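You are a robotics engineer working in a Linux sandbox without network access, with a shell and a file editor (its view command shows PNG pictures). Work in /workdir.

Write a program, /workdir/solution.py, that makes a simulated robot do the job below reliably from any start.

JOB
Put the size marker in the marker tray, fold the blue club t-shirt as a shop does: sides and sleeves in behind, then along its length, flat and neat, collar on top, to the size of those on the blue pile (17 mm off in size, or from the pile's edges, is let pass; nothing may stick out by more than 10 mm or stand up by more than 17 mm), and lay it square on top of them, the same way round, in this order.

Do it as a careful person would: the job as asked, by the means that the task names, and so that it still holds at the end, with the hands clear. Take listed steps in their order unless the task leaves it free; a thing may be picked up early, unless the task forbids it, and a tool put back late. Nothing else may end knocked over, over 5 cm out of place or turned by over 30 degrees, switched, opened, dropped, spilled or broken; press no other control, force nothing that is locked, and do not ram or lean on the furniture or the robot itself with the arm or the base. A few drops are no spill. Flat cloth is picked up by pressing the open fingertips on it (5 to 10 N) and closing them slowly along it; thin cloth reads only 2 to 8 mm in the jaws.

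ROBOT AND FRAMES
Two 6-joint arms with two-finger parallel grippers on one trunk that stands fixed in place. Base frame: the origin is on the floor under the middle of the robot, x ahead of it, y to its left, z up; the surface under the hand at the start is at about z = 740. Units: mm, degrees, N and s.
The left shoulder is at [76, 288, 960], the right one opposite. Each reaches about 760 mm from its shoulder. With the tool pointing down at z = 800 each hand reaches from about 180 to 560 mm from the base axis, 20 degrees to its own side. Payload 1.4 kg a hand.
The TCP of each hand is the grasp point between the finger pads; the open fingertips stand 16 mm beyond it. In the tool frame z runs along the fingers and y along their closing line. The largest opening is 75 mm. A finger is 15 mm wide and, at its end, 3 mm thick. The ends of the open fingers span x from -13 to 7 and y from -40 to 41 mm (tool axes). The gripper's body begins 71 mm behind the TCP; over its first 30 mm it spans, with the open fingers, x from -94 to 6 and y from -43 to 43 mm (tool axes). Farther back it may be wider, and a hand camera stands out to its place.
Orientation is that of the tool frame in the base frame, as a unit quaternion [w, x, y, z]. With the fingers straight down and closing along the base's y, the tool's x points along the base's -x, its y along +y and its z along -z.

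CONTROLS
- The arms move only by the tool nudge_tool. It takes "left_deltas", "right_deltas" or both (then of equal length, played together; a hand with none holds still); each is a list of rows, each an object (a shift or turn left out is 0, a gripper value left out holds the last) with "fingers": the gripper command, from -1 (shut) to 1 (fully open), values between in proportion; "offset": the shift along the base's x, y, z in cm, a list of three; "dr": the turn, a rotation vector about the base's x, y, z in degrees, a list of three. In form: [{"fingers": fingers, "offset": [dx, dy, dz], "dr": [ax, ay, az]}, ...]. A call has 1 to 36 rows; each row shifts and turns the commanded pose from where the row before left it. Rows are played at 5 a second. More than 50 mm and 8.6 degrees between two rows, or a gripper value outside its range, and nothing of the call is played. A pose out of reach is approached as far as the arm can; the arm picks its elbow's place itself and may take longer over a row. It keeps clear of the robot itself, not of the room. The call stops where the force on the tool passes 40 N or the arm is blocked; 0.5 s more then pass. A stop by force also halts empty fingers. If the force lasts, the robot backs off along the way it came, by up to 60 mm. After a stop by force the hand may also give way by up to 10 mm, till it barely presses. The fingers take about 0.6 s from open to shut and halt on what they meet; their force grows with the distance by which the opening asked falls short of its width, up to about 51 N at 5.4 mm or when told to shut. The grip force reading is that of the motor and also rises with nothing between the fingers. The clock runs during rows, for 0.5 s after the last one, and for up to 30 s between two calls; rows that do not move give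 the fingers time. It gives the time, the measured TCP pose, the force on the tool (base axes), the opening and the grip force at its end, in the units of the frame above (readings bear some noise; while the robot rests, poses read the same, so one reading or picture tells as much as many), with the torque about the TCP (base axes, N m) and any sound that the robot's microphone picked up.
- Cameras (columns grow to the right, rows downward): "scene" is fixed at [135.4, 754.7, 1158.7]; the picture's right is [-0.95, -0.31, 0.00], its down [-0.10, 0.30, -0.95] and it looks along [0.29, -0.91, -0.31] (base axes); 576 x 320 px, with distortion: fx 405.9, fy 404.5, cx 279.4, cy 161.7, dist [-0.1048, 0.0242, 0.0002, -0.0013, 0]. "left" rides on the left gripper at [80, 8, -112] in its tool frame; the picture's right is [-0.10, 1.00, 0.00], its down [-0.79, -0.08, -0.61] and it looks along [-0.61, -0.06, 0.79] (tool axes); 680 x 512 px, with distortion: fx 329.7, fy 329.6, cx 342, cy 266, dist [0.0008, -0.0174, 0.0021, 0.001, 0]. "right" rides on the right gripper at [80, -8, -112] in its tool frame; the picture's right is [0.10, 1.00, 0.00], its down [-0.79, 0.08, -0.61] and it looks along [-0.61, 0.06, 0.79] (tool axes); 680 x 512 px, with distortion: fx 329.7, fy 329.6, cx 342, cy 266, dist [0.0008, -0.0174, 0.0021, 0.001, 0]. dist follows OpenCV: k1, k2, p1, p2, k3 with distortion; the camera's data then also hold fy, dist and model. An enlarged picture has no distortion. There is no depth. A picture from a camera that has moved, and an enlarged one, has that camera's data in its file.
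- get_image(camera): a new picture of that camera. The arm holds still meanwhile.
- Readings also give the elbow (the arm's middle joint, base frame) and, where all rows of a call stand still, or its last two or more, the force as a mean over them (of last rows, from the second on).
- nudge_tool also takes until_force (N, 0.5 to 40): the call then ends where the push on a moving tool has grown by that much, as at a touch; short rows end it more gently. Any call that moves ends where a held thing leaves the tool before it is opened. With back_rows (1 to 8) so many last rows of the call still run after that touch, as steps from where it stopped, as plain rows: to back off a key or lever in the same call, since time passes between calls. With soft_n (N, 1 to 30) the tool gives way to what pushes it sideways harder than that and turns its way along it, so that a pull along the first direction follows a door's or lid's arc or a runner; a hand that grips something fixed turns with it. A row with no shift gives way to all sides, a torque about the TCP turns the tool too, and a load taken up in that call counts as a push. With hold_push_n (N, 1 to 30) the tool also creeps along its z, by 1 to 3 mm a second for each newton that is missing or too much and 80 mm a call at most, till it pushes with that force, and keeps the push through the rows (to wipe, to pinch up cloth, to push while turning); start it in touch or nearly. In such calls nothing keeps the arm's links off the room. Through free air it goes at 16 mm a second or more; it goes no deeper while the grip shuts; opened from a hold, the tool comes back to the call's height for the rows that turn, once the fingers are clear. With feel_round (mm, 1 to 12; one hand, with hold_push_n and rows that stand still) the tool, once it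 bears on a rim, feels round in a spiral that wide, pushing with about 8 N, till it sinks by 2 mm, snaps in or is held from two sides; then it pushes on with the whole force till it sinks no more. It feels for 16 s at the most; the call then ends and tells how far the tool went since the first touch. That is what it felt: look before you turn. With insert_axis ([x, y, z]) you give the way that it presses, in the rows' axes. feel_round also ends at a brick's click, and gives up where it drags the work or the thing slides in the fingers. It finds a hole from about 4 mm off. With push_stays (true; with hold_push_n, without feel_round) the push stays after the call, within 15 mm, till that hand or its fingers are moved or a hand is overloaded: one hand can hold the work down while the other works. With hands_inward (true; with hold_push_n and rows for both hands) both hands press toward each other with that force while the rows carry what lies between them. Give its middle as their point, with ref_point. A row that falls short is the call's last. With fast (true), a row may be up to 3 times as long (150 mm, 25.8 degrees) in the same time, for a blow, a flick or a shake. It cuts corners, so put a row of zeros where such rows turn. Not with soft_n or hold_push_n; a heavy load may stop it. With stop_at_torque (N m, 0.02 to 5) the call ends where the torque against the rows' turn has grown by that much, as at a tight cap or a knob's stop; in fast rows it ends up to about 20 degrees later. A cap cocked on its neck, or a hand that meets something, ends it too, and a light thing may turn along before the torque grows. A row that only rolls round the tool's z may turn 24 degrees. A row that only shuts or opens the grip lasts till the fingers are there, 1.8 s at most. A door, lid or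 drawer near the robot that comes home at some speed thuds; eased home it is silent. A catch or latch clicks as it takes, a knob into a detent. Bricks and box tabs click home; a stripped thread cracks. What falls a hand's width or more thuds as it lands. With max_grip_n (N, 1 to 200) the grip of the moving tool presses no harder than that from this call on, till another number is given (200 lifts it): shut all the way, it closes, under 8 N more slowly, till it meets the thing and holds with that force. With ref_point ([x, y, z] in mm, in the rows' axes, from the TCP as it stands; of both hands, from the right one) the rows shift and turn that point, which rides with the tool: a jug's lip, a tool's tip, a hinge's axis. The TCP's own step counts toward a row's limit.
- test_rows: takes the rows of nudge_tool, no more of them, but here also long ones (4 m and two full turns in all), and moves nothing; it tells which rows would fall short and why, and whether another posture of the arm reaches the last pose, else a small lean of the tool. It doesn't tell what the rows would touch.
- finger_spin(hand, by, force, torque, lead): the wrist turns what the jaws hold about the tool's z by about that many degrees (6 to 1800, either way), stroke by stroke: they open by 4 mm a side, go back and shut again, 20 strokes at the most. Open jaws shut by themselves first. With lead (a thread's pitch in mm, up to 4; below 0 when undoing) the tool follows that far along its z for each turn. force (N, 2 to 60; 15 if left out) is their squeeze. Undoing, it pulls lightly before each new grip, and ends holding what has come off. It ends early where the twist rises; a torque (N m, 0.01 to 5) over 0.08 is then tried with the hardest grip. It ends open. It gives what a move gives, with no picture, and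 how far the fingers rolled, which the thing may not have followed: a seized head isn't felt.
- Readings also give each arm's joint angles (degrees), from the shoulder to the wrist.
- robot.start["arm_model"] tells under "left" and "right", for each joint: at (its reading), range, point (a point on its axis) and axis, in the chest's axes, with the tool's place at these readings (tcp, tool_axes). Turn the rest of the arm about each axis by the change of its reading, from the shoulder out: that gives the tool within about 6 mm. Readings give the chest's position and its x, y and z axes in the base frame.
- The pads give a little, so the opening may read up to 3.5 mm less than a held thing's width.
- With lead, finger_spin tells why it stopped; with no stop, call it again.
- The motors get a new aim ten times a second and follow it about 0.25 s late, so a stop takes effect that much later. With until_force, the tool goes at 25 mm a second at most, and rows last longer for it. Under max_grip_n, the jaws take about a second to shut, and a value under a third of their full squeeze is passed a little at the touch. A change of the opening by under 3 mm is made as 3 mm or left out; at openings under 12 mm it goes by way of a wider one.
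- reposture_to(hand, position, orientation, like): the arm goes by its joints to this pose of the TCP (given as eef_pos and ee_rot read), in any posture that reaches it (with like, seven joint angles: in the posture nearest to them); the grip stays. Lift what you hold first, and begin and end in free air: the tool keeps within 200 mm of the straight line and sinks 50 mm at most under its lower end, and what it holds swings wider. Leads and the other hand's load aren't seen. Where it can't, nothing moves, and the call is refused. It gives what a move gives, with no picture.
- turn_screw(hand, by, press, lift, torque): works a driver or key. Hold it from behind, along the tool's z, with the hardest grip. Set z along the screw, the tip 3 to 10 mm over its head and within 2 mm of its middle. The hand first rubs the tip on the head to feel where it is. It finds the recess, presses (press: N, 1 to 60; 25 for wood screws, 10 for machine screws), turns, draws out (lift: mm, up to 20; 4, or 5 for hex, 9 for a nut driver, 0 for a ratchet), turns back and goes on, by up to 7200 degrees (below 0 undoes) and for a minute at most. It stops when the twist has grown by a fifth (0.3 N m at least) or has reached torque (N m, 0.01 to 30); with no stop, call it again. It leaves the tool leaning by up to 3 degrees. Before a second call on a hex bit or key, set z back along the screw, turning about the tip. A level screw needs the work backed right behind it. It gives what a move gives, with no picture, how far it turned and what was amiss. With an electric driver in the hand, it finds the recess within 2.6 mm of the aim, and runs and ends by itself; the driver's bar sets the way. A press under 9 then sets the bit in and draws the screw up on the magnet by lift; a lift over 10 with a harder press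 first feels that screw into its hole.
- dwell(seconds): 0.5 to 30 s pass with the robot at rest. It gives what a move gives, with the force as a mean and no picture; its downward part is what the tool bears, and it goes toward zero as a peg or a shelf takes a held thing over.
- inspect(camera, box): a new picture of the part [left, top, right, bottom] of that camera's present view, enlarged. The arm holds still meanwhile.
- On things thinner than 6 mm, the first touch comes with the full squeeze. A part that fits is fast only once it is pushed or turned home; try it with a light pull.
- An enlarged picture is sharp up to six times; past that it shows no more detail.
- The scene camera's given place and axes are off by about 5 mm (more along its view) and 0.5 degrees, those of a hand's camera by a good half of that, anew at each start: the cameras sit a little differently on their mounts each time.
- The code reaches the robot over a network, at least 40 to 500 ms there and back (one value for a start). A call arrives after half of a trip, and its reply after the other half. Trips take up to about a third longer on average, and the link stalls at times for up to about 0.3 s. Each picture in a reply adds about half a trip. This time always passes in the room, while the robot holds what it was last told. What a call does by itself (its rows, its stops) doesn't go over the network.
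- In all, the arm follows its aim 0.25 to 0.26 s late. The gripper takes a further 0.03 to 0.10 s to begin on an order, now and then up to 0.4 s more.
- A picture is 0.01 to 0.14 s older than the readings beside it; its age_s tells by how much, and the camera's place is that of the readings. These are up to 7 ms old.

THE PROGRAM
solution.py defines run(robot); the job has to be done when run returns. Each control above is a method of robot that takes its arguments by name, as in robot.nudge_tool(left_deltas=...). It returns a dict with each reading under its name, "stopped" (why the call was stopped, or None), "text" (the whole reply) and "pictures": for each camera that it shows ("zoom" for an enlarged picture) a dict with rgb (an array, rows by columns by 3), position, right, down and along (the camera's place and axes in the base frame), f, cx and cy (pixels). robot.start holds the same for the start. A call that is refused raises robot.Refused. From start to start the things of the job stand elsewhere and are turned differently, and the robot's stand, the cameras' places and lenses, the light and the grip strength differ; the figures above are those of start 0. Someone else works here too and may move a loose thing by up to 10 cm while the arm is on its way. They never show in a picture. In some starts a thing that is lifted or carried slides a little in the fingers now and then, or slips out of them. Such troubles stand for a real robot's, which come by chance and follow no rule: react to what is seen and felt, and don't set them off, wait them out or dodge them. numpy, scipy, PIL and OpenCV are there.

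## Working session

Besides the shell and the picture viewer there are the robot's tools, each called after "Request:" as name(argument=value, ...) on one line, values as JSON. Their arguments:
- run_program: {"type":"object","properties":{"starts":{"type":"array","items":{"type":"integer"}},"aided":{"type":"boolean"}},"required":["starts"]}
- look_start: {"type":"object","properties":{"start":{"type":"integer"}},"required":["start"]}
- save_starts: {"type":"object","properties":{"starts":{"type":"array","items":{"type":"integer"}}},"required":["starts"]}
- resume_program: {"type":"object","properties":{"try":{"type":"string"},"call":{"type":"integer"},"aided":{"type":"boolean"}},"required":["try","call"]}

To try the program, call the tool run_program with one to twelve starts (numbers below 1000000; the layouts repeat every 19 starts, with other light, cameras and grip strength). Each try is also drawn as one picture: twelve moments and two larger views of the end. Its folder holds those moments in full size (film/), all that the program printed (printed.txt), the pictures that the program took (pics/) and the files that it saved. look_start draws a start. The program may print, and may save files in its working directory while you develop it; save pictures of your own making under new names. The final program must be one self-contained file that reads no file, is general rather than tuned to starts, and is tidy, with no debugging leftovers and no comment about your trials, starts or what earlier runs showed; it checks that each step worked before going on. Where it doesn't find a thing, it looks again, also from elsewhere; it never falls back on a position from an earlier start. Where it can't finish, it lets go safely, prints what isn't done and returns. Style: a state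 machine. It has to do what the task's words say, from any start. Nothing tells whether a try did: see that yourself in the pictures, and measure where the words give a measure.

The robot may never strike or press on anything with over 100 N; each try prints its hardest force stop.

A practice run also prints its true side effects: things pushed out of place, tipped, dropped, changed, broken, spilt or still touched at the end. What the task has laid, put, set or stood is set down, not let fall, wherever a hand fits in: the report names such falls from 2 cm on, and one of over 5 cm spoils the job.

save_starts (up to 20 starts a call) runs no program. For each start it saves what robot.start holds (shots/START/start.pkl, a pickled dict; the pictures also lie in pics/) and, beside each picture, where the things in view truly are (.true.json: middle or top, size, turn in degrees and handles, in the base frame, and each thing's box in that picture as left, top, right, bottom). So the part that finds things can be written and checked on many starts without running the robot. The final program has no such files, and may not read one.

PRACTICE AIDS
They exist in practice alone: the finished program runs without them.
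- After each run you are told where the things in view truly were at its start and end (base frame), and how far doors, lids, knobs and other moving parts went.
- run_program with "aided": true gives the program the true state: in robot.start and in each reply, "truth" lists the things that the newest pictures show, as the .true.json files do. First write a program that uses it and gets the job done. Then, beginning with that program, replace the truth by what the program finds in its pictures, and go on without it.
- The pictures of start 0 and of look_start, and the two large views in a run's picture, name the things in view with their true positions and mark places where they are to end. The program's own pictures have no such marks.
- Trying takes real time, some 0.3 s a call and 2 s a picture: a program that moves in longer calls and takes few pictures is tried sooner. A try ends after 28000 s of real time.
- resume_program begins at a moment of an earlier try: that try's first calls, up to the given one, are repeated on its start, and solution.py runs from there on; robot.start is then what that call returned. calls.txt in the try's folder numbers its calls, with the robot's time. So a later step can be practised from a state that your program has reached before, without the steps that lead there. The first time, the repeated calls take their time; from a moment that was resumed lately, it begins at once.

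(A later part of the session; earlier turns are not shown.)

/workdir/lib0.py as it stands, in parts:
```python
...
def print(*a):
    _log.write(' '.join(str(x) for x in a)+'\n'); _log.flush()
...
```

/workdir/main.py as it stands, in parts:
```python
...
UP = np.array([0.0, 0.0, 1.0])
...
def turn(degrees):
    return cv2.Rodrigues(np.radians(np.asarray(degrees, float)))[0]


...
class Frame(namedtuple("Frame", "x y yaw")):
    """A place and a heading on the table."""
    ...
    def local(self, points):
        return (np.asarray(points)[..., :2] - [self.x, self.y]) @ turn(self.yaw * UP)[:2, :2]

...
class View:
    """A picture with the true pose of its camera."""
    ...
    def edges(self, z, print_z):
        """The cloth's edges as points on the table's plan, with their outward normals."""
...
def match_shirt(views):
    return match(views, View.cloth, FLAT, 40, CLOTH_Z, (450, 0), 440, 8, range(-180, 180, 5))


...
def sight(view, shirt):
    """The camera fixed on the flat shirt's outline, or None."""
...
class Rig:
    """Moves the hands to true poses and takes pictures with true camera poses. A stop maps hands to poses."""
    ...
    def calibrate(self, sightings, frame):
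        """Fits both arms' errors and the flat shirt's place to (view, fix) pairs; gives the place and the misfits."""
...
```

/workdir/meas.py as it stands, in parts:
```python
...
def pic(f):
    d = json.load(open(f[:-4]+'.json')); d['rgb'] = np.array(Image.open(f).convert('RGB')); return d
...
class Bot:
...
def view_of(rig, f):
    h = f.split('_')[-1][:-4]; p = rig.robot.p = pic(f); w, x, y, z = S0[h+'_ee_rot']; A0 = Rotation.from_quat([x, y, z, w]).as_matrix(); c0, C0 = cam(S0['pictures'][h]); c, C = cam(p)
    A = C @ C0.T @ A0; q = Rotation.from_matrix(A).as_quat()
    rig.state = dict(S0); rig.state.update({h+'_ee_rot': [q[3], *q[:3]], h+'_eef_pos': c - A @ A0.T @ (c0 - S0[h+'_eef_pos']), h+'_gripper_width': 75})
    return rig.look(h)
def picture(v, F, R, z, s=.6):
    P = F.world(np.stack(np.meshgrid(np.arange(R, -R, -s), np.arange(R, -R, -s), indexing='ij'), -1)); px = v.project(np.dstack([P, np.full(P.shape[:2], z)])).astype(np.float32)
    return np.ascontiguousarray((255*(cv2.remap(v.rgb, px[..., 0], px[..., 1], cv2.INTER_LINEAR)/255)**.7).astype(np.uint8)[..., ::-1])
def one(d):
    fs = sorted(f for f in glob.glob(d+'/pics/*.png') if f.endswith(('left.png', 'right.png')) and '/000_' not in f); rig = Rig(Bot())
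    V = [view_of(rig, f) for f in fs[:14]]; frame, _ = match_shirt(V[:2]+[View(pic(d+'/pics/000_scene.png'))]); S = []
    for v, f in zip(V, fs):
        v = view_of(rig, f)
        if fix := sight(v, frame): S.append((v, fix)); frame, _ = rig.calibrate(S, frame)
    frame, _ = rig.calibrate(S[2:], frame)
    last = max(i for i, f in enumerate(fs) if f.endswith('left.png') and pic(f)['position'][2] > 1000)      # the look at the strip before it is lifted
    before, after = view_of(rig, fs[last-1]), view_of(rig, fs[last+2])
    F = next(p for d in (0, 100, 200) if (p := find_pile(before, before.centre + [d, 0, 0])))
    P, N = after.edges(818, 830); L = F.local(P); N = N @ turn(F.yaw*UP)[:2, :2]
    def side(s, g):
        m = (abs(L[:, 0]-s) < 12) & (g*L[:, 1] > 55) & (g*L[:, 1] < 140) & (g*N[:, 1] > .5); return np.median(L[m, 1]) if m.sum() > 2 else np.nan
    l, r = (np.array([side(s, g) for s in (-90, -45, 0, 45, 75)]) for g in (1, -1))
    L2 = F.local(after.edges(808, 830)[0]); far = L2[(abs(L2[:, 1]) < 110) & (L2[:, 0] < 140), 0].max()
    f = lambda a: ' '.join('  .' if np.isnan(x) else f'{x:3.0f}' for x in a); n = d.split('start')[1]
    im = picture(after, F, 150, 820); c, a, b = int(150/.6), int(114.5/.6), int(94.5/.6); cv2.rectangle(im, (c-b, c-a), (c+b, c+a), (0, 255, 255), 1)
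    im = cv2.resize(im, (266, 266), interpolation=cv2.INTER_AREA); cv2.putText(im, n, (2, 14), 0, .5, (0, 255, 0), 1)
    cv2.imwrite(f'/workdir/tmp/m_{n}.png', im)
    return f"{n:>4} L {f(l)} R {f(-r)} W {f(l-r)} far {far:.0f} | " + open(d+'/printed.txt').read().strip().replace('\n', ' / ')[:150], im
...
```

Request:
run_program(starts=[250,251,252,253,254,255,256,257,258,259,260,261])

```text
start 250: the program ran to its end; ended at 350 s after 151 calls; force stops 0; side effects: none; picture: runs/074_start250/film.png
truly, at the start (base frame, mm): size marker middle [292.0, -254.0, 812.0], turned -92.0 degrees; tray top [555.0, -325.0, 744.0], turned -90.0 degrees; blue club t-shirt middle [484.0, 123.0, 742.0], its own corners (two of the hem, then the upper outer ends) [[275.0, 317.0, 742.0], [234.0, -13.0, 742.0], [566.0, -142.0, 743.0], [629.0, 359.0, 743.0]], the middle of its top edge [685.0, 98.0, 742.0], 100% lying open; folded club t-shirt middle [337.0, -256.0, 792.0], turned -92.0 degrees; folded club t-shirt middle [343.0, -252.0, 771.0], turned -90.0 degrees; folded club t-shirt middle [337.0, -260.0, 750.0], turned -93.0 degrees; marker tray middle [555.0, -325.0, 748.0], turned -90.0 degrees
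truly, at the end (base frame, mm): size marker middle [558.0, -326.0, 754.0], turned 180.0 degrees; tray top [555.0, -325.0, 744.0], turned -90.0 degrees; blue club t-shirt middle [326.0, -253.0, 816.0], its own corners (two of the hem, then the upper outer ends) [[419.0, -207.0, 807.0], [418.0, -287.0, 814.0], [370.0, -189.0, 821.0], [388.0, -241.0, 808.0]], the middle of its top edge [442.0, -274.0, 804.0], 28% lying open; folded club t-shirt middle [339.0, -256.0, 792.0], turned -92.0 degrees; folded club t-shirt middle [344.0, -252.0, 771.0], turned -90.0 degrees; folded club t-shirt middle [338.0, -260.0, 750.0], turned -93.0 degrees; marker tray middle [555.0, -325.0, 748.0], turned -90.0 degrees
Done.

start 251: the program ran to its end; ended at 304 s after 145 calls; force stops 0; side effects: none; picture: runs/074_start251/film.png
truly, at the start (base frame, mm): size marker middle [328.0, -300.0, 812.0], turned -87.0 degrees; tray top [605.0, -375.0, 744.0], turned -90.0 degrees; blue club t-shirt middle [513.0, 96.0, 742.0], its own corners (two of the hem, then the upper outer ends) [[259.0, 225.0, 742.0], [309.0, -104.0, 742.0], [665.0, -136.0, 743.0], [588.0, 363.0, 743.0]], the middle of its top edge [714.0, 126.0, 742.0], 100% lying open; folded club t-shirt middle [373.0, -299.0, 792.0], turned -87.0 degrees; folded club t-shirt middle [381.0, -291.0, 771.0], turned -86.0 degrees; folded club t-shirt middle [376.0, -300.0, 750.0], turned -89.0 degrees; marker tray middle [605.0, -375.0, 748.0], turned -90.0 degrees
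truly, at the end (base frame, mm): size marker middle [606.0, -375.0, 754.0], turned 1.0 degrees; tray top [605.0, -375.0, 744.0], turned -90.0 degrees; blue club t-shirt middle [356.0, -294.0, 817.0], its own corners (two of the hem, then the upper outer ends) [[451.0, -257.0, 813.0], [455.0, -321.0, 813.0], [392.0, -246.0, 824.0], [424.0, -275.0, 811.0]], the middle of its top edge [467.0, -308.0, 804.0], 27% lying open; folded club t-shirt middle [373.0, -299.0, 792.0], turned -87.0 degrees; folded club t-shirt middle [381.0, -291.0, 771.0], turned -86.0 degrees; folded club t-shirt middle [376.0, -300.0, 750.0], turned -89.0 degrees
Done.

start 252: the program ran to its end; ended at 405 s after 170 calls; force stops 0; side effects: none; picture: runs/074_start252/film.png
truly, at the start (base frame, mm): size marker middle [255.0, -299.0, 812.0], turned -87.0 degrees; tray top [505.0, -275.0, 744.0], turned -90.0 degrees; blue club t-shirt middle [429.0, 168.0, 742.0], its own corners (two of the hem, then the upper outer ends) [[202.0, 340.0, 742.0], [194.0, 7.0, 742.0], [538.0, -87.0, 743.0], [550.0, 417.0, 743.0]], the middle of its top edge [632.0, 163.0, 742.0], 100% lying open; folded club t-shirt middle [300.0, -297.0, 792.0], turned -87.0 degrees; folded club t-shirt middle [307.0, -289.0, 771.0], turned -86.0 degrees; folded club t-shirt middle [302.0, -297.0, 750.0], turned -88.0 degrees; marker tray middle [505.0, -275.0, 748.0], turned -90.0 degrees
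truly, at the end (base frame, mm): size marker middle [507.0, -278.0, 754.0], turned -1.0 degrees; tray top [505.0, -275.0, 744.0], turned -90.0 degrees; blue club t-shirt middle [306.0, -298.0, 815.0], its own corners (two of the hem, then the upper outer ends) [[396.0, -242.0, 815.0], [402.0, -325.0, 811.0], [341.0, -235.0, 819.0], [367.0, -277.0, 809.0]], the middle of its top edge [421.0, -296.0, 804.0], 28% lying open; folded club t-shirt middle [321.0, -304.0, 792.0], turned -86.0 degrees; folded club t-shirt middle [327.0, -298.0, 771.0], turned -85.0 degrees; folded club t-shirt middle [321.0, -298.0, 750.0], turned -87.0 degrees; marker tray middle [505.0, -275.0, 748.0], turned -90.0 degrees
Done.

start 253: the program ran to its end; ended at 406 s after 196 calls; force stops 0; side effects: none; picture: runs/074_start253/film.png
truly, at the start (base frame, mm): size marker middle [257.0, -283.0, 812.0], turned -97.0 degrees; tray top [505.0, -275.0, 744.0], turned -90.0 degrees; blue club t-shirt middle [464.0, 171.0, 742.0], its own corners (two of the hem, then the upper outer ends) [[187.0, 241.0, 742.0], [309.0, -68.0, 742.0], [663.0, -21.0, 743.0], [478.0, 448.0, 743.0]], the middle of its top edge [652.0, 246.0, 742.0], 100% lying open; folded club t-shirt middle [301.0, -289.0, 792.0], turned -97.0 degrees; folded club t-shirt middle [307.0, -290.0, 771.0], turned -96.0 degrees; folded club t-shirt middle [301.0, -297.0, 750.0], turned -98.0 degrees; marker tray middle [505.0, -275.0, 748.0], turned -90.0 degrees
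truly, at the end (base frame, mm): size marker middle [509.0, -276.0, 754.0], turned -179.0 degrees; tray top [505.0, -275.0, 744.0], turned -90.0 degrees; blue club t-shirt middle [295.0, -293.0, 815.0], its own corners (two of the hem, then the upper outer ends) [[395.0, -269.0, 809.0], [382.0, -324.0, 819.0], [346.0, -245.0, 820.0], [360.0, -300.0, 809.0]], the middle of its top edge [406.0, -321.0, 805.0], 29% lying open; folded club t-shirt middle [309.0, -295.0, 792.0], turned -96.0 degrees; folded club t-shirt middle [315.0, -301.0, 771.0], turned -96.0 degrees; folded club t-shirt middle [309.0, -300.0, 750.0], turned -97.0 degrees; marker tray middle [505.0, -275.0, 748.0], turned -90.0 degrees
Done.

start 254: the program ran to its end; ended at 309 s after 150 calls; force stops 0; side effects: none; picture: runs/074_start254/film.png
truly, at the start (base frame, mm): size marker middle [295.0, -206.0, 812.0], turned -95.0 degrees; tray top [555.0, -325.0, 744.0], turned -90.0 degrees; blue club t-shirt middle [477.0, 132.0, 742.0], its own corners (two of the hem, then the upper outer ends) [[234.0, 281.0, 742.0], [259.0, -51.0, 742.0], [610.0, -111.0, 743.0], [573.0, 393.0, 743.0]], the middle of its top edge [679.0, 148.0, 742.0], 100% lying open; folded club t-shirt middle [340.0, -211.0, 792.0], turned -95.0 degrees; folded club t-shirt middle [346.0, -209.0, 771.0], turned -94.0 degrees; folded club t-shirt middle [340.0, -217.0, 750.0], turned -96.0 degrees; marker tray middle [555.0, -325.0, 748.0], turned -90.0 degrees
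truly, at the end (base frame, mm): size marker middle [557.0, -326.0, 754.0], turned -179.0 degrees; tray top [555.0, -325.0, 744.0], turned -90.0 degrees; blue club t-shirt middle [329.0, -207.0, 817.0], its own corners (two of the hem, then the upper outer ends) [[420.0, -188.0, 822.0], [409.0, -224.0, 825.0], [382.0, -157.0, 819.0], [392.0, -212.0, 817.0]], the middle of its top edge [440.0, -231.0, 804.0], 27% lying open; folded club t-shirt middle [342.0, -211.0, 792.0], turned -95.0 degrees; folded club t-shirt middle [347.0, -209.0, 771.0], turned -94.0 degrees; folded club t-shirt middle [341.0, -217.0, 750.0], turned -96.0 degrees; marker tray middle [555.0, -325.0, 748.0], turned -90.0 degrees
Done.

start 255: the program ran to its end; ended at 358 s after 173 calls; force stops 0; side effects: none; picture: runs/074_start255/film.png
truly, at the start (base frame, mm): size marker middle [279.0, -558.0, 812.0], turned -90.0 degrees; tray top [555.0, -525.0, 744.0], turned -90.0 degrees; blue club t-shirt middle [437.0, -112.0, 742.0], its own corners (two of the hem, then the upper outer ends) [[184.0, 19.0, 742.0], [232.0, -310.0, 742.0], [587.0, -345.0, 743.0], [514.0, 154.0, 743.0]], the middle of its top edge [638.0, -83.0, 742.0], 100% lying open; folded club t-shirt middle [324.0, -559.0, 792.0], turned -90.0 degrees; folded club t-shirt middle [332.0, -554.0, 771.0], turned -89.0 degrees; folded club t-shirt middle [324.0, -562.0, 750.0], turned -92.0 degrees
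truly, at the end (base frame, mm): size marker middle [551.0, -527.0, 754.0], turned 1.0 degrees; tray top [555.0, -525.0, 744.0], turned -90.0 degrees; blue club t-shirt middle [297.0, -555.0, 817.0], its own corners (two of the hem, then the upper outer ends) [[395.0, -501.0, 813.0], [384.0, -576.0, 820.0], [340.0, -496.0, 822.0], [366.0, -545.0, 810.0]], the middle of its top edge [412.0, -576.0, 804.0], 27% lying open; folded club t-shirt middle [310.0, -552.0, 792.0], turned -89.0 degrees; folded club t-shirt middle [318.0, -550.0, 771.0], turned -89.0 degrees; folded club t-shirt middle [313.0, -550.0, 750.0], turned -89.0 degrees
Done.

start 256: the program ran to its end; ended at 353 s after 151 calls; force stops 0; side effects: none; picture: runs/074_start256/film.png
truly, at the start (base frame, mm): size marker middle [297.0, -262.0, 812.0], turned -86.0 degrees; tray top [555.0, -325.0, 744.0], turned -90.0 degrees; blue club t-shirt middle [500.0, 104.0, 742.0], its own corners (two of the hem, then the upper outer ends) [[292.0, 299.0, 742.0], [249.0, -31.0, 742.0], [581.0, -161.0, 743.0], [647.0, 339.0, 743.0]], the middle of its top edge [701.0, 78.0, 742.0], 100% lying open; folded club t-shirt middle [342.0, -259.0, 792.0], turned -85.0 degrees; folded club t-shirt middle [349.0, -250.0, 771.0], turned -84.0 degrees; folded club t-shirt middle [344.0, -258.0, 750.0], turned -87.0 degrees; marker tray middle [555.0, -325.0, 748.0], turned -90.0 degrees
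truly, at the end (base frame, mm): size marker middle [558.0, -324.0, 754.0], turned 0.0 degrees; tray top [555.0, -325.0, 744.0], turned -90.0 degrees; blue club t-shirt middle [334.0, -257.0, 814.0], its own corners (two of the hem, then the upper outer ends) [[419.0, -220.0, 813.0], [421.0, -294.0, 807.0], [397.0, -204.0, 823.0], [414.0, -262.0, 807.0]], the middle of its top edge [452.0, -260.0, 804.0], 30% lying open; folded club t-shirt middle [343.0, -259.0, 792.0], turned -85.0 degrees; folded club t-shirt middle [350.0, -250.0, 771.0], turned -84.0 degrees; folded club t-shirt middle [345.0, -258.0, 750.0], turned -87.0 degrees; marker tray middle [555.0, -325.0, 748.0], turned -90.0 degrees
Done.

start 257: the program ran to its end; ended at 342 s after 163 calls; force stops 0; side effects: none; picture: runs/074_start257/film.png
truly, at the start (base frame, mm): size marker middle [303.0, -291.0, 812.0], turned -96.0 degrees; tray top [555.0, -325.0, 744.0], turned -90.0 degrees; blue club t-shirt middle [466.0, 71.0, 742.0], its own corners (two of the hem, then the upper outer ends) [[220.0, 215.0, 742.0], [252.0, -116.0, 742.0], [604.0, -169.0, 743.0], [556.0, 334.0, 743.0]], the middle of its top edge [668.0, 91.0, 742.0], 100% lying open; folded club t-shirt middle [348.0, -297.0, 792.0], turned -96.0 degrees; folded club t-shirt middle [354.0, -296.0, 771.0], turned -95.0 degrees; folded club t-shirt middle [347.0, -304.0, 750.0], turned -98.0 degrees; marker tray middle [555.0, -325.0, 748.0], turned -90.0 degrees
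truly, at the end (base frame, mm): size marker middle [558.0, -326.0, 754.0], turned 2.0 degrees; tray top [555.0, -325.0, 744.0], turned -90.0 degrees; blue club t-shirt middle [326.0, -301.0, 817.0], its own corners (two of the hem, then the upper outer ends) [[427.0, -268.0, 814.0], [394.0, -312.0, 811.0], [388.0, -264.0, 822.0], [383.0, -310.0, 814.0]], the middle of its top edge [445.0, -321.0, 804.0], 29% lying open; folded club t-shirt middle [339.0, -307.0, 792.0], turned -98.0 degrees; folded club t-shirt middle [345.0, -309.0, 771.0], turned -97.0 degrees; folded club t-shirt middle [338.0, -311.0, 750.0], turned -98.0 degrees; marker tray middle [555.0, -325.0, 748.0], turned -90.0 degrees
Done.

start 258: the program ran to its end; ended at 393 s after 174 calls; force stops 0; side effects: none; picture: runs/074_start258/film.png
truly, at the start (base frame, mm): size marker middle [300.0, -309.0, 812.0], turned -80.0 degrees; tray top [555.0, -325.0, 744.0], turned -90.0 degrees; blue club t-shirt middle [479.0, 115.0, 742.0], its own corners (two of the hem, then the upper outer ends) [[204.0, 192.0, 742.0], [319.0, -121.0, 742.0], [673.0, -83.0, 743.0], [500.0, 391.0, 743.0]], the middle of its top edge [669.0, 185.0, 742.0], 100% lying open; folded club t-shirt middle [345.0, -302.0, 792.0], turned -80.0 degrees; folded club t-shirt middle [351.0, -291.0, 771.0], turned -79.0 degrees; folded club t-shirt middle [347.0, -298.0, 750.0], turned -82.0 degrees; marker tray middle [555.0, -325.0, 748.0], turned -90.0 degrees
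truly, at the end (base frame, mm): size marker middle [559.0, -327.0, 754.0], turned 2.0 degrees; tray top [555.0, -325.0, 744.0], turned -90.0 degrees; blue club t-shirt middle [334.0, -310.0, 815.0], its own corners (two of the hem, then the upper outer ends) [[420.0, -238.0, 813.0], [422.0, -350.0, 808.0], [374.0, -245.0, 817.0], [417.0, -309.0, 806.0]], the middle of its top edge [453.0, -314.0, 804.0], 29% lying open; folded club t-shirt middle [346.0, -314.0, 792.0], turned -83.0 degrees; folded club t-shirt middle [352.0, -302.0, 771.0], turned -80.0 degrees; folded club t-shirt middle [347.0, -304.0, 750.0], turned -82.0 degrees; marker tray middle [555.0, -325.0, 748.0], turned -90.0 degrees
Done.

start 259: the program ran to its end; ended at 332 s after 158 calls; force stops 0; side effects: none; picture: runs/074_start259/film.png
truly, at the start (base frame, mm): size marker middle [303.0, -279.0, 812.0], turned -105.0 degrees; tray top [555.0, -325.0, 744.0], turned -90.0 degrees; blue club t-shirt middle [525.0, 110.0, 742.0], its own corners (two of the hem, then the upper outer ends) [[274.0, 245.0, 742.0], [317.0, -86.0, 742.0], [672.0, -126.0, 743.0], [606.0, 375.0, 743.0]], the middle of its top edge [726.0, 136.0, 742.0], 100% lying open; folded club t-shirt middle [346.0, -291.0, 792.0], turned -105.0 degrees; folded club t-shirt middle [352.0, -293.0, 771.0], turned -104.0 degrees; folded club t-shirt middle [344.0, -296.0, 750.0], turned -106.0 degrees; marker tray middle [555.0, -325.0, 748.0], turned -90.0 degrees
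truly, at the end (base frame, mm): size marker middle [560.0, -326.0, 754.0], turned 179.0 degrees; tray top [555.0, -325.0, 744.0], turned -90.0 degrees; blue club t-shirt middle [328.0, -290.0, 816.0], its own corners (two of the hem, then the upper outer ends) [[430.0, -282.0, 814.0], [408.0, -338.0, 817.0], [390.0, -255.0, 821.0], [372.0, -305.0, 823.0]], the middle of its top edge [438.0, -328.0, 804.0], 28% lying open; folded club t-shirt middle [335.0, -297.0, 792.0], turned -106.0 degrees; folded club t-shirt middle [340.0, -298.0, 771.0], turned -105.0 degrees; folded club t-shirt middle [334.0, -296.0, 750.0], turned -107.0 degrees; marker tray middle [555.0, -325.0, 748.0], turned -90.0 degrees
Done.

start 260: the program ran to its end; ended at 360 s after 182 calls; force stops 0; side effects: none; picture: runs/074_start260/film.png
truly, at the start (base frame, mm): size marker middle [251.0, -256.0, 812.0], turned -90.0 degrees; tray top [505.0, -325.0, 744.0], turned -90.0 degrees; blue club t-shirt middle [451.0, 65.0, 742.0], its own corners (two of the hem, then the upper outer ends) [[208.0, 215.0, 742.0], [232.0, -117.0, 742.0], [583.0, -178.0, 743.0], [548.0, 325.0, 743.0]], the middle of its top edge [653.0, 80.0, 742.0], 100% lying open; folded club t-shirt middle [296.0, -257.0, 792.0], turned -90.0 degrees; folded club t-shirt middle [304.0, -251.0, 771.0], turned -89.0 degrees; folded club t-shirt middle [296.0, -260.0, 750.0], turned -91.0 degrees; marker tray middle [505.0, -325.0, 748.0], turned -90.0 degrees
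truly, at the end (base frame, mm): size marker middle [509.0, -325.0, 754.0], turned 180.0 degrees; tray top [505.0, -325.0, 744.0], turned -90.0 degrees; blue club t-shirt middle [287.0, -255.0, 815.0], its own corners (two of the hem, then the upper outer ends) [[378.0, -223.0, 815.0], [368.0, -299.0, 814.0], [343.0, -220.0, 818.0], [356.0, -266.0, 809.0]], the middle of its top edge [404.0, -264.0, 804.0], 29% lying open; folded club t-shirt middle [301.0, -261.0, 792.0], turned -92.0 degrees; folded club t-shirt middle [307.0, -251.0, 771.0], turned -89.0 degrees; folded club t-shirt middle [299.0, -260.0, 750.0], turned -91.0 degrees; marker tray middle [505.0, -325.0, 748.0], turned -90.0 degrees
move_marker: what the fingers held has slipped out
Done.

start 261: the program ran to its end; ended at 415 s after 187 calls; force stops 0; side effects: none; picture: runs/074_start261/film.png
truly, at the start (base frame, mm): size marker middle [348.0, -388.0, 812.0], turned -96.0 degrees; tray top [605.0, -375.0, 744.0], turned -90.0 degrees; blue club t-shirt middle [530.0, 53.0, 742.0], its own corners (two of the hem, then the upper outer ends) [[273.0, 177.0, 742.0], [331.0, -151.0, 742.0], [686.0, -176.0, 743.0], [600.0, 321.0, 743.0]], the middle of its top edge [730.0, 88.0, 742.0], 100% lying open; folded club t-shirt middle [393.0, -393.0, 792.0], turned -96.0 degrees; folded club t-shirt middle [399.0, -392.0, 771.0], turned -95.0 degrees; folded club t-shirt middle [393.0, -400.0, 750.0], turned -97.0 degrees; marker tray middle [605.0, -375.0, 748.0], turned -90.0 degrees
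truly, at the end (base frame, mm): size marker middle [605.0, -379.0, 754.0], turned 0.0 degrees; tray top [605.0, -375.0, 744.0], turned -90.0 degrees; blue club t-shirt middle [362.0, -392.0, 817.0], its own corners (two of the hem, then the upper outer ends) [[458.0, -353.0, 809.0], [432.0, -449.0, 811.0], [413.0, -335.0, 823.0], [434.0, -384.0, 808.0]], the middle of its top edge [479.0, -421.0, 804.0], 28% lying open; folded club t-shirt middle [372.0, -402.0, 792.0], turned -98.0 degrees; folded club t-shirt middle [379.0, -401.0, 771.0], turned -94.0 degrees; folded club t-shirt middle [373.0, -400.0, 750.0], turned -95.0 degrees
Done.
```

```bash
cd /workdir; python3 meas.py 074; cat t39.py | head -30
```

```text
 250 L  91  90  90  94  95 R  83  85  88  92  93 W 174 175 178 186 188 far 119 | Done.
 251 L  91  90  92  96  92 R  82  86  86  86  88 W 172 175 179 183 180 far 111 | Done.
 252 L  90  93  97 102 102 R  89  91  95  92  87 W 179 184 191 194 189 far 116 | Done.
 253 L  92  92  96 100  98 R 101 102 107  99  96 W 193 195 203 199 194 far 113 | Done.
 254 L  93  92  94  95  90 R  87  88  92  94  97 W 180 180 186 189 186 far 117 | Done.
 255 L  84  81  85  86   . R  84  86  89  95 100 W 167 168 174 181   . far 118 | Done.
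 256 L  90  92  98 103  97 R  83  88  95 102 106 W 173 179 193 206 203 far 125 | Done.
 257 L  92  92  95  99  95 R  89  90  93  94  93 W 181 182 187 192 188 far 117 | Done.
 258 L  89  93  98 106 106 R  85  87  92  96   . W 174 180 189 201   . far 118 | Done.
 259 L  92  97 100 102  99 R  89  91  95  93  90 W 181 188 194 195 189 far 121 | Done.
 260 L  93  94 102 107  99 R  90  90  92  94   . W 183 184 194 201   . far 112 | move_marker: what the fingers held has slipped out / Done.
 261 L  96  99 102 109 104 R  90  94  97  92  85 W 185 193 199 201 188 far 123 | Done.
# t39.py RUNDIR: strip before lifting, laid shirt (both looks)
import sys
src=open('meas.py').read().split("if __name__")[0]; exec(src)
d='runs/'+sys.argv[1]
fs = sorted(f for f in glob.glob(d+'/pics/*.png') if f.endswith(('left.png', 'right.png')) and '/000_' not in f); rig = Rig(Bot())
V = [view_of(rig, f) for f in fs[:14]]; frame, _ = match_shirt(V[:2]+[View(pic(d+'/pics/000_scene.png'))]); S = []
for v, f in zip(V, fs):
    v = view_of(rig, f)
    if fix := sight(v, frame): S.append((v, fix)); frame, _ = rig.calibrate(S, frame)
frame, _ = rig.calibrate(S[2:], frame)
last = max(i for i, f in enumerate(fs) if f.endswith('left.png') and pic(f)['position'][2] > 1000)
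before=view_of(rig,fs[last-1]); F = next(p for k in (0, 100, 200) if (p := find_pile(before, before.centre + [k, 0, 0])))
T=[picture(view_of(rig,fs[last]),Frame(470,20,0),250,750,1.0)]
T+=[picture(view_of(rig,fs[last+2]),F,150,820,.6)]
if len(fs)>last+3: v=view_of(rig,fs[-1]); T+=[picture(v,find_laid(v,F,F.yaw),150,820,.6)]
cv2.imwrite('tmp/a.png',np.hstack([t[:500,:500] for t in T]))
```

View /workdir/tmp/a.png

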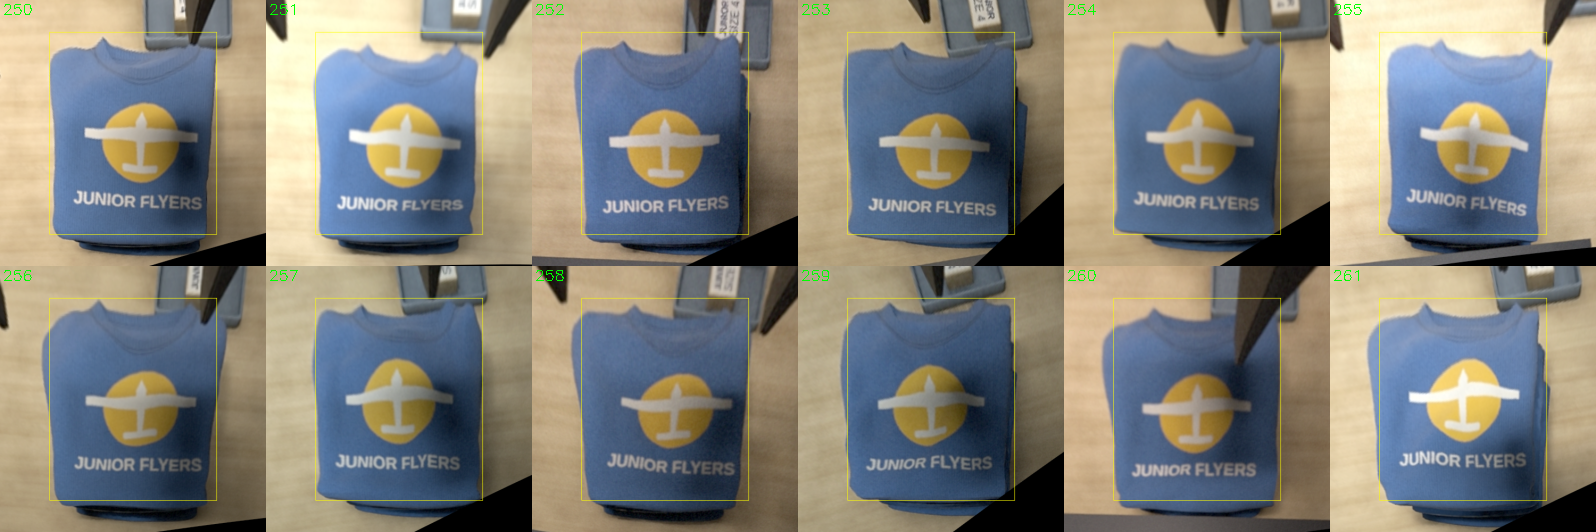

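```bash
cd /workdir && ls runs/074_start256 runs/074_start256/film | head -40; python3 -c "
from PIL import Image
im=Image.open('runs/074_start256/film.png'); print(im.size)
import glob
for f in sorted(glob.glob('runs/074_start256/film/*')): print(f, Image.open(f).size if f.endswith('png') or f.endswith('jpg') else '')
"
```

```text
runs/074_start256:
calls.txt
film
film.png
pics
printed.txt
solution.py

runs/074_start256/film:
00_0s.png
01_13s.png
02_38s.png
03_55s.png
04_79s.png
05_98s.png
06_128s.png
07_153s.png
08_197s.png
09_243s.png
10_305s.png
11_353s.png
(1280, 1000)
runs/074_start256/film/00_0s.png (640, 400)
runs/074_start256/film/01_13s.png (640, 400)
runs/074_start256/film/02_38s.png (640, 400)
runs/074_start256/film/03_55s.png (640, 400)
runs/074_start256/film/04_79s.png (640, 400)
runs/074_start256/film/05_98s.png (640, 400)
runs/074_start256/film/06_128s.png (640, 400)
runs/074_start256/film/07_153s.png (640, 400)
runs/074_start256/film/08_197s.png (640, 400)
runs/074_start256/film/09_243s.png (640, 400)
runs/074_start256/film/10_305s.png (640, 400)
runs/074_start256/film/11_353s.png (640, 400)
```

View /workdir/runs/074_start256/film.png

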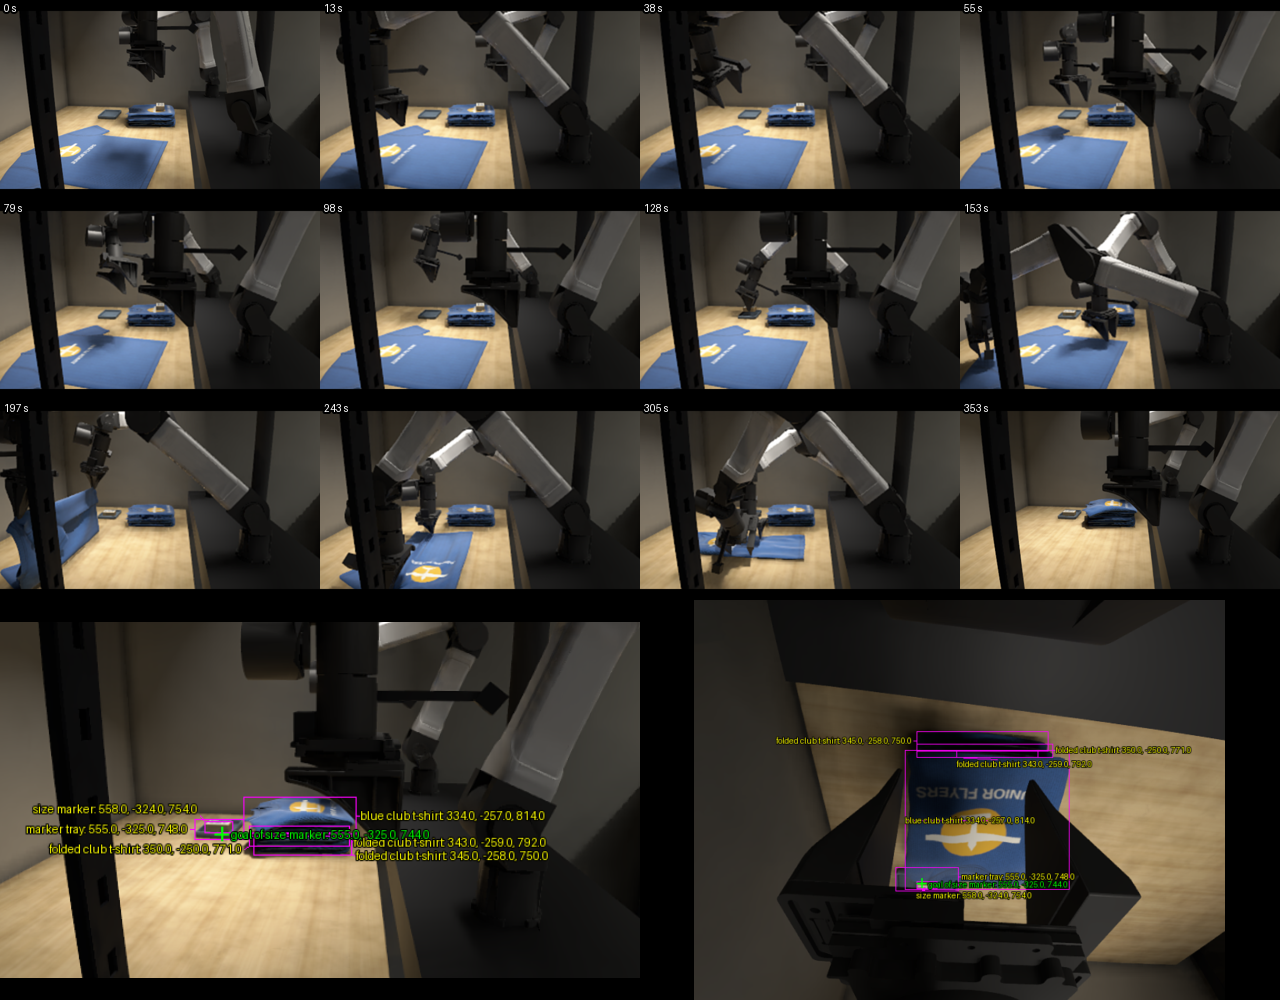

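```bash
cd /workdir && cat > fin.py <<'E'
# fin.py RUN "start:x,y,turn ..." : last look of each try against the true end place of the top pile shirt -> tmp/a.png, side views -> tmp/b.png
import sys
exec(open('/workdir/meas.py').read().split("if __name__")[0])
from multiprocessing import Pool
def last(item):
    n, rest = item.split(':'); x, y, t = map(float, rest.split(',')); d = f'/workdir/runs/{sys.argv[1]}_start{n}'
    fs = sorted(f for f in glob.glob(d+'/pics/*.png') if f.endswith(('left.png', 'right.png')) and '/000_' not in f); rig = Rig(Bot())
    V = [view_of(rig, f) for f in fs[:14]]; frame, _ = match_shirt(V[:2]+[View(pic(d+'/pics/000_scene.png'))]); S = []
    for v, f in zip(V, fs):
        v = view_of(rig, f)
        if fix := sight(v, frame): S.append((v, fix)); frame, _ = rig.calibrate(S, frame)
    frame, _ = rig.calibrate(S[2:], frame)
    k = max(i for i, f in enumerate(fs) if f.endswith('left.png') and pic(f)['position'][2] > 1000)
    after = view_of(rig, fs[-1]); F = Frame(x, y, t+90)
    P, N = after.edges(818, 830); L = F.local(P); N = N @ turn(F.yaw*UP)[:2, :2]
    def side(s, g):
        m = (abs(L[:, 0]-s) < 12) & (g*L[:, 1] > 55) & (g*L[:, 1] < 140) & (g*N[:, 1] > .5); return np.median(L[m, 1]) if m.sum() > 2 else np.nan
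    l, r = (np.array([side(s, g) for s in (-90, -45, 0, 45, 75)]) for g in (1, -1))
    L2 = F.local(after.edges(808, 830)[0]); far = L2[(abs(L2[:, 1]) < 110) & (L2[:, 0] < 140), 0].max()
    f = lambda a: ' '.join('  .' if np.isnan(x) else f'{x:3.0f}' for x in a)
    im = picture(after, F, 150, 820); c, a, b = int(150/.6), int(114.5/.6), int(94.5/.6); cv2.rectangle(im, (c-b, c-a), (c+b, c+a), (0, 255, 255), 1)
    im = cv2.resize(im, (266, 266), interpolation=cv2.INTER_AREA); cv2.putText(im, n, (2, 14), 0, .5, (0, 255, 0), 1)
    return f"{n:>4} looks {len(fs)-k-2} L {f(l)} R {f(-r)} W {f(l-r)} far {far:.0f}", im
with Pool(4) as p: R = p.map(last, sys.argv[2].split())
for t, _ in R: print(t)
T = [im for _, im in R]; T += [T[0]*0]*(-len(T) % 6); cv2.imwrite('/workdir/tmp/a.png', np.vstack([np.hstack(T[i:i+6]) for i in range(0, len(T), 6)]))
E
python3 fin.py 074 "250:339,-256,-92 251:373,-299,-87 252:321,-304,-86 253:309,-295,-96 254:342,-211,-95 255:310,-552,-89 256:343,-259,-85 257:339,-307,-98 258:346,-314,-83 259:335,-297,-106 260:301,-261,-92 261:372,-402,-98"
```

```text
 250 looks 1 L  85  84  84  88  89 R  90  90  94  97  99 W 174 174 178 185 188 far 124
 251 looks 1 L  90  89  92  96  92 R  82  86  87  87  88 W 172 175 179 183 180 far 113
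 252 looks 2 L  83  84  89  94  91 R  92  91  93  94  93 W 175 175 182 188 184 far 107
 253 looks 4 L  89  85  88  92  91 R   .  92  95  97 100 W   . 176 183 189 191 far 121
 254 looks 1 L  93  91  93  95  91 R  88  88  92  94  96 W 181 180 184 189 187 far 127
 255 looks 2 L   . 101 103  99  78 R   .   .   .   .   . W   .   .   .   .   . far 110
 256 looks 1 L  91  93 100 105  95 R  85  88  95 102 105 W 175 181 195 207 199 far 120
 257 looks 2 L  91  93  96  99  97 R  90  88  88  89  87 W 181 181 184 188 184 far 116
 258 looks 3 L  89  91  96 104  96 R  88  90  93  96  96 W 177 181 189 200 192 far 110
 259 looks 2 L  93  97 100 103 101 R   .  84  86  88  88 W   . 181 186 191 188 far 127
 260 looks 2 L  93  95 101 106 100 R  90  89  91  91  91 W 183 184 192 197 190 far 109
 261 looks 3 L  84  85  88  97 100 R  90  89  90  92  90 W 174 174 178 189 190 far 126
```

View /workdir/tmp/a.png

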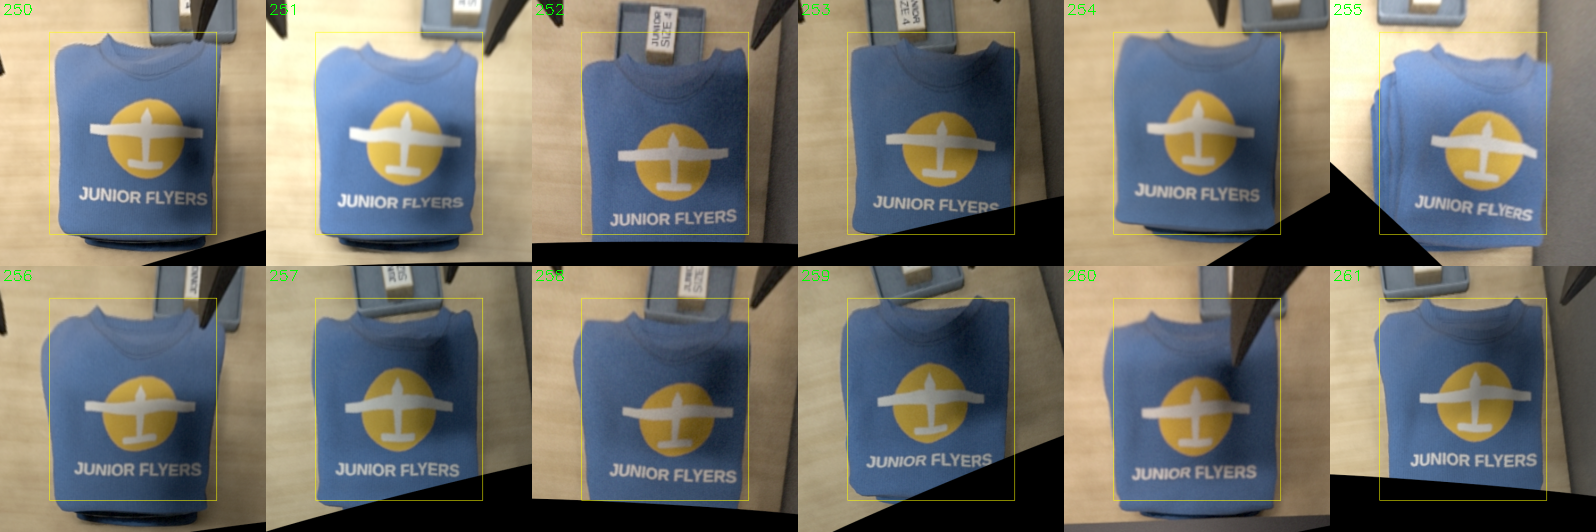

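```bash
cd /workdir && cat dev2.py | head -90; tail -8 runs/073_start190/log.txt | cut -c1-700
```

```text
# ---------------------------------------------------------------- dev only
import time, pickle, os, sys, json, traceback
np.set_printoptions(precision=1, suppress=True, linewidth=200)
_log = open('log.txt', 'a')
def log(*a): _log.write(' '.join(str(x) for x in a)+'\n'); _log.flush()
print = lambda *a: log('PRINT', *a)
def I(x): return np.round(np.array(x, float)).astype(int).tolist()
def shirt_truth(sh):
    c = np.array(sh['own_corners'])[:, :2]; v = (c[0]-c[1])+(c[3]-c[2]); return Frame(*c.mean(0), bearing(v)-90).moved(226-173.5)
def stack():
    f, out = sys._getframe(2), []
    while f:
        if f.f_code.co_name not in ('play', 'move', 'run', 'f', 'g', '<lambda>', '<listcomp>', '<dictcomp>', '<module>') and isinstance(f.f_locals.get('self'), (Job, Rig)): out.append(f.f_code.co_name)
        f = f.f_back
    return '/'.join(out[::-1][:1]+out[::-1][1:][-2:])
class Spy:
    def __init__(s, r): s.r = r; s.start = r.start; s.Refused = r.Refused; s.n = 0; s.seen = {}; s.piles = []; s.note(r.start); s.first = dict(s.seen)
    def note(s, r):
        for o in r.get('truth') or []: s.seen[o['name']] = o
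        P = [o for o in r.get('truth') or [] if o['name'] == 'folded club t-shirt']
        if len(P) >= 3: s.piles = sorted(P, key=lambda o: -o['centre'][2])
    def __getattr__(s, k):
        def f(**kw):
            t = time.time(); r = getattr(s.r, k)(**kw); s.n += 1; s.note(r)
            if k == 'nudge_tool':
                rig = s.job.rig; msg = f"{s.n} [{stack()}] t={r['time_s']} rt={time.time()-t:.0f} {'STOP '+r['stopped'][:70] if r['stopped'] else ''}"; old = rig.state; rig.state = r
                for h in HANDS:
                    if h+'_deltas' in kw: msg += f" | {h[0]} {I(rig.pose(h).tip)} F{I(r[h+'_ft_force'])} w{r[h+'_gripper_width']}"
                rig.state = old; log(msg)
                for l in r['text'].split('\n'):
                    if not (l.startswith(('left_', 'right_', 'chest', 'time_s', 'stopped in')) or 'allow a turn' in l or 'so far' in l): log('     !', l[:170])
            return r
        return f
def variant():
    for k in range(100):
        try: os.close(os.open('/workdir/tmp/claim_%d' % k, os.O_CREAT | os.O_EXCL)); return k
        except FileExistsError: pass
def after(cls, name):
    def deco(hook):
        f = getattr(cls, name)
        def g(self, *a, **k):
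            r = f(self, *a, **k)
            try: hook(self, r, *a, **k)
            except Exception: log('HOOK', name, traceback.format_exc()[-400:])
            return r
        g.__name__ = name; setattr(cls, name, g)
    return deco
def fresh(J): J.robot.get_image(camera='scene'); return J.robot.seen.get('blue club t-shirt')
def frame_of(J, o): return Frame(*J.mine(o['centre']), o['yaw']+90+J.dyaw)
def picture(views, F, R, z, s=.6, R2=None):
    P = F.world(np.stack(np.meshgrid(np.arange(R, -R, -s), np.arange(R2 or R, -(R2 or R), -s), indexing='ij'), -1)); G = np.dstack([P, np.full(P.shape[:2], z)]); out = np.zeros(G.shape, np.float32); W = np.zeros(G.shape[:2], np.float32)+1e-9
    for v in views:
        px = v.project(G).astype(np.float32); d = v.centre-G; w = (d[..., 2]/np.linalg.norm(d, axis=2))**12*cv2.remap(cv2.erode(v.clear, np.ones((3, 3)), borderValue=0).astype(np.float32), px[..., 0], px[..., 1], cv2.INTER_LINEAR)
        out += cv2.remap(v.rgb, px[..., 0], px[..., 1], cv2.INTER_LINEAR)*w[..., None]; W += w
    return np.ascontiguousarray((255*(out/W[..., None]/255)**.7).astype(np.uint8)[..., ::-1])
def zoom(J, p, name, half=60):
    if not hasattr(J, 'sv'): J.sv = View(J.robot.start['pictures']['scene'])
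    u = J.sv.project(np.array([p]))[0]; x, y = np.clip(u[0], half, 576-half), np.clip(u[1], half*.56, 320-half*.56)
    im = J.robot.inspect(camera='scene', box=[int(x-half), int(y-half*.55), int(x+half), int(y+half*.55)])['pictures']['zoom']['rgb']
    cv2.imwrite(name+'.png', (255*(np.asarray(im)/255.)**.7).astype(np.uint8)[..., ::-1])
def tips(J, F, tag):
    o = fresh(J)
    if o: log('TIPS', tag, 'own', I(F.local(J.mine(np.array(o['own_corners']))).ravel()), 'neck', I(F.local(J.mine(o['neck']))), 'top', o['top_z'], 'mid', o['centre'][2], 'corners', I(F.local(J.mine(np.array(o['corners']))).ravel()))
def piles(J, tag):
    if J.robot.piles: log('PILES', tag, *[I(np.r_[J.pile.local(J.mine(o['centre'])), o['yaw']+90+J.dyaw-J.pile.yaw]) for o in J.robot.piles], 'from home', I(np.array(J.robot.piles[0]['centre'][:2])-J.robot.first['folded club t-shirt']['centre'][:2]))
@after(Job, 'survey')
def _(J, r):
    S = J.shirt.frame; o = J.robot.first.get('blue club t-shirt'); log('SURVEY', np.array(S), np.array(J.rig.table), 'misfit', J.rig.misfits, *[J.rig.arms[h].errors for h in HANDS])
    if o: T = shirt_truth(o); J.mine = lambda p: S.world(T.local(np.array(p, float))); J.dyaw = S.yaw-T.yaw; log('  off', np.array(S)-T)
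@after(Rig, 'calibrate')
def _(rig, r, *a): rig.misfits = r[1]
@after(Rig, 'look_from')
def _(rig, r, *a): rig.last = r
@after(Job, 'seek')
def _(J, r, name, *a):
    o = J.robot.piles[0] if name == 'pile' and J.robot.piles else J.robot.seen.get({'tray': 'marker tray'}.get(name, name))
    log('SEEK', name, np.array(r[0]), o and np.array(r[0][:3])-frame_of(J, o), 'wall', round(r[0][1]-J.rig.table.right))
    if name == 'pile' and J.pile: piles(J, 'seen')
@after(Job, 'measure_shirt')
def _(J, r, guess):
    J.nm = getattr(J, 'nm', 0)+1; log('FOUND', J.nm, np.array(J.shirt.frame), J.shirt.folds.ravel(), 'off', np.array(J.shirt.frame)-guess.frame); n = len(J.shirt.folds); F = J.shirt.frame
    cv2.imwrite(f'v{4 if abs(F.yaw) < 45 and n == 2 else n+1}.png', picture(J.rig.last, F.moved(0, 0, -90), 300 if n < 2 else 170, 746, 1, 300))
    o = J.robot.seen.get('blue club t-shirt')
    if o: log('TIPS', f'm{n}', 'own', I(F.local(J.mine(np.array(o['own_corners']))).ravel()), 'neck', I(F.local(J.mine(o['neck']))), 'top', o['top_z'])
_find_tray = find_tray
def find_tray(view, around):
    r = _find_tray(view, around); log('  tray', r and np.array(r), r and round(match([view], View.tray, TRAY, 12, 750, r, 1, 1, [r.yaw])[1], 2)); return r
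@after(Job, 'corrected')
165 [return_pile/push] t=353.6 rt=10  | r [326, -160, 879] F[0, 1, -1] w74.9
166 [check_pile/look_from/travel] t=358.2 rt=4  | r [268, -284, 1012] F[0, 0, 0] w74.9
SEEK pile [ 332.7 -285.8    2.5] [-0.9  2.6 -0.6] wall 165
PILES seen [4, -9, 1] [11, -2, 2] [6, -2, 0] from home [-6, -9]
169 [return_pile/park/travel] t=361.9 rt=2  | r [185, -300, 931] F[2, 1, 2] w74.9
TIPS last own [85, 42, 67, -2, 33, 51, 47, 13] neck [103, 0] top 836.0 mid 816.0 corners [94, -93, 101, 90, -113, 87, -113, -86]
PILES last [1, -3, 1] [8, 4, 2] [3, 4, 0] from home [-6, -9]
PRINT Done.
```

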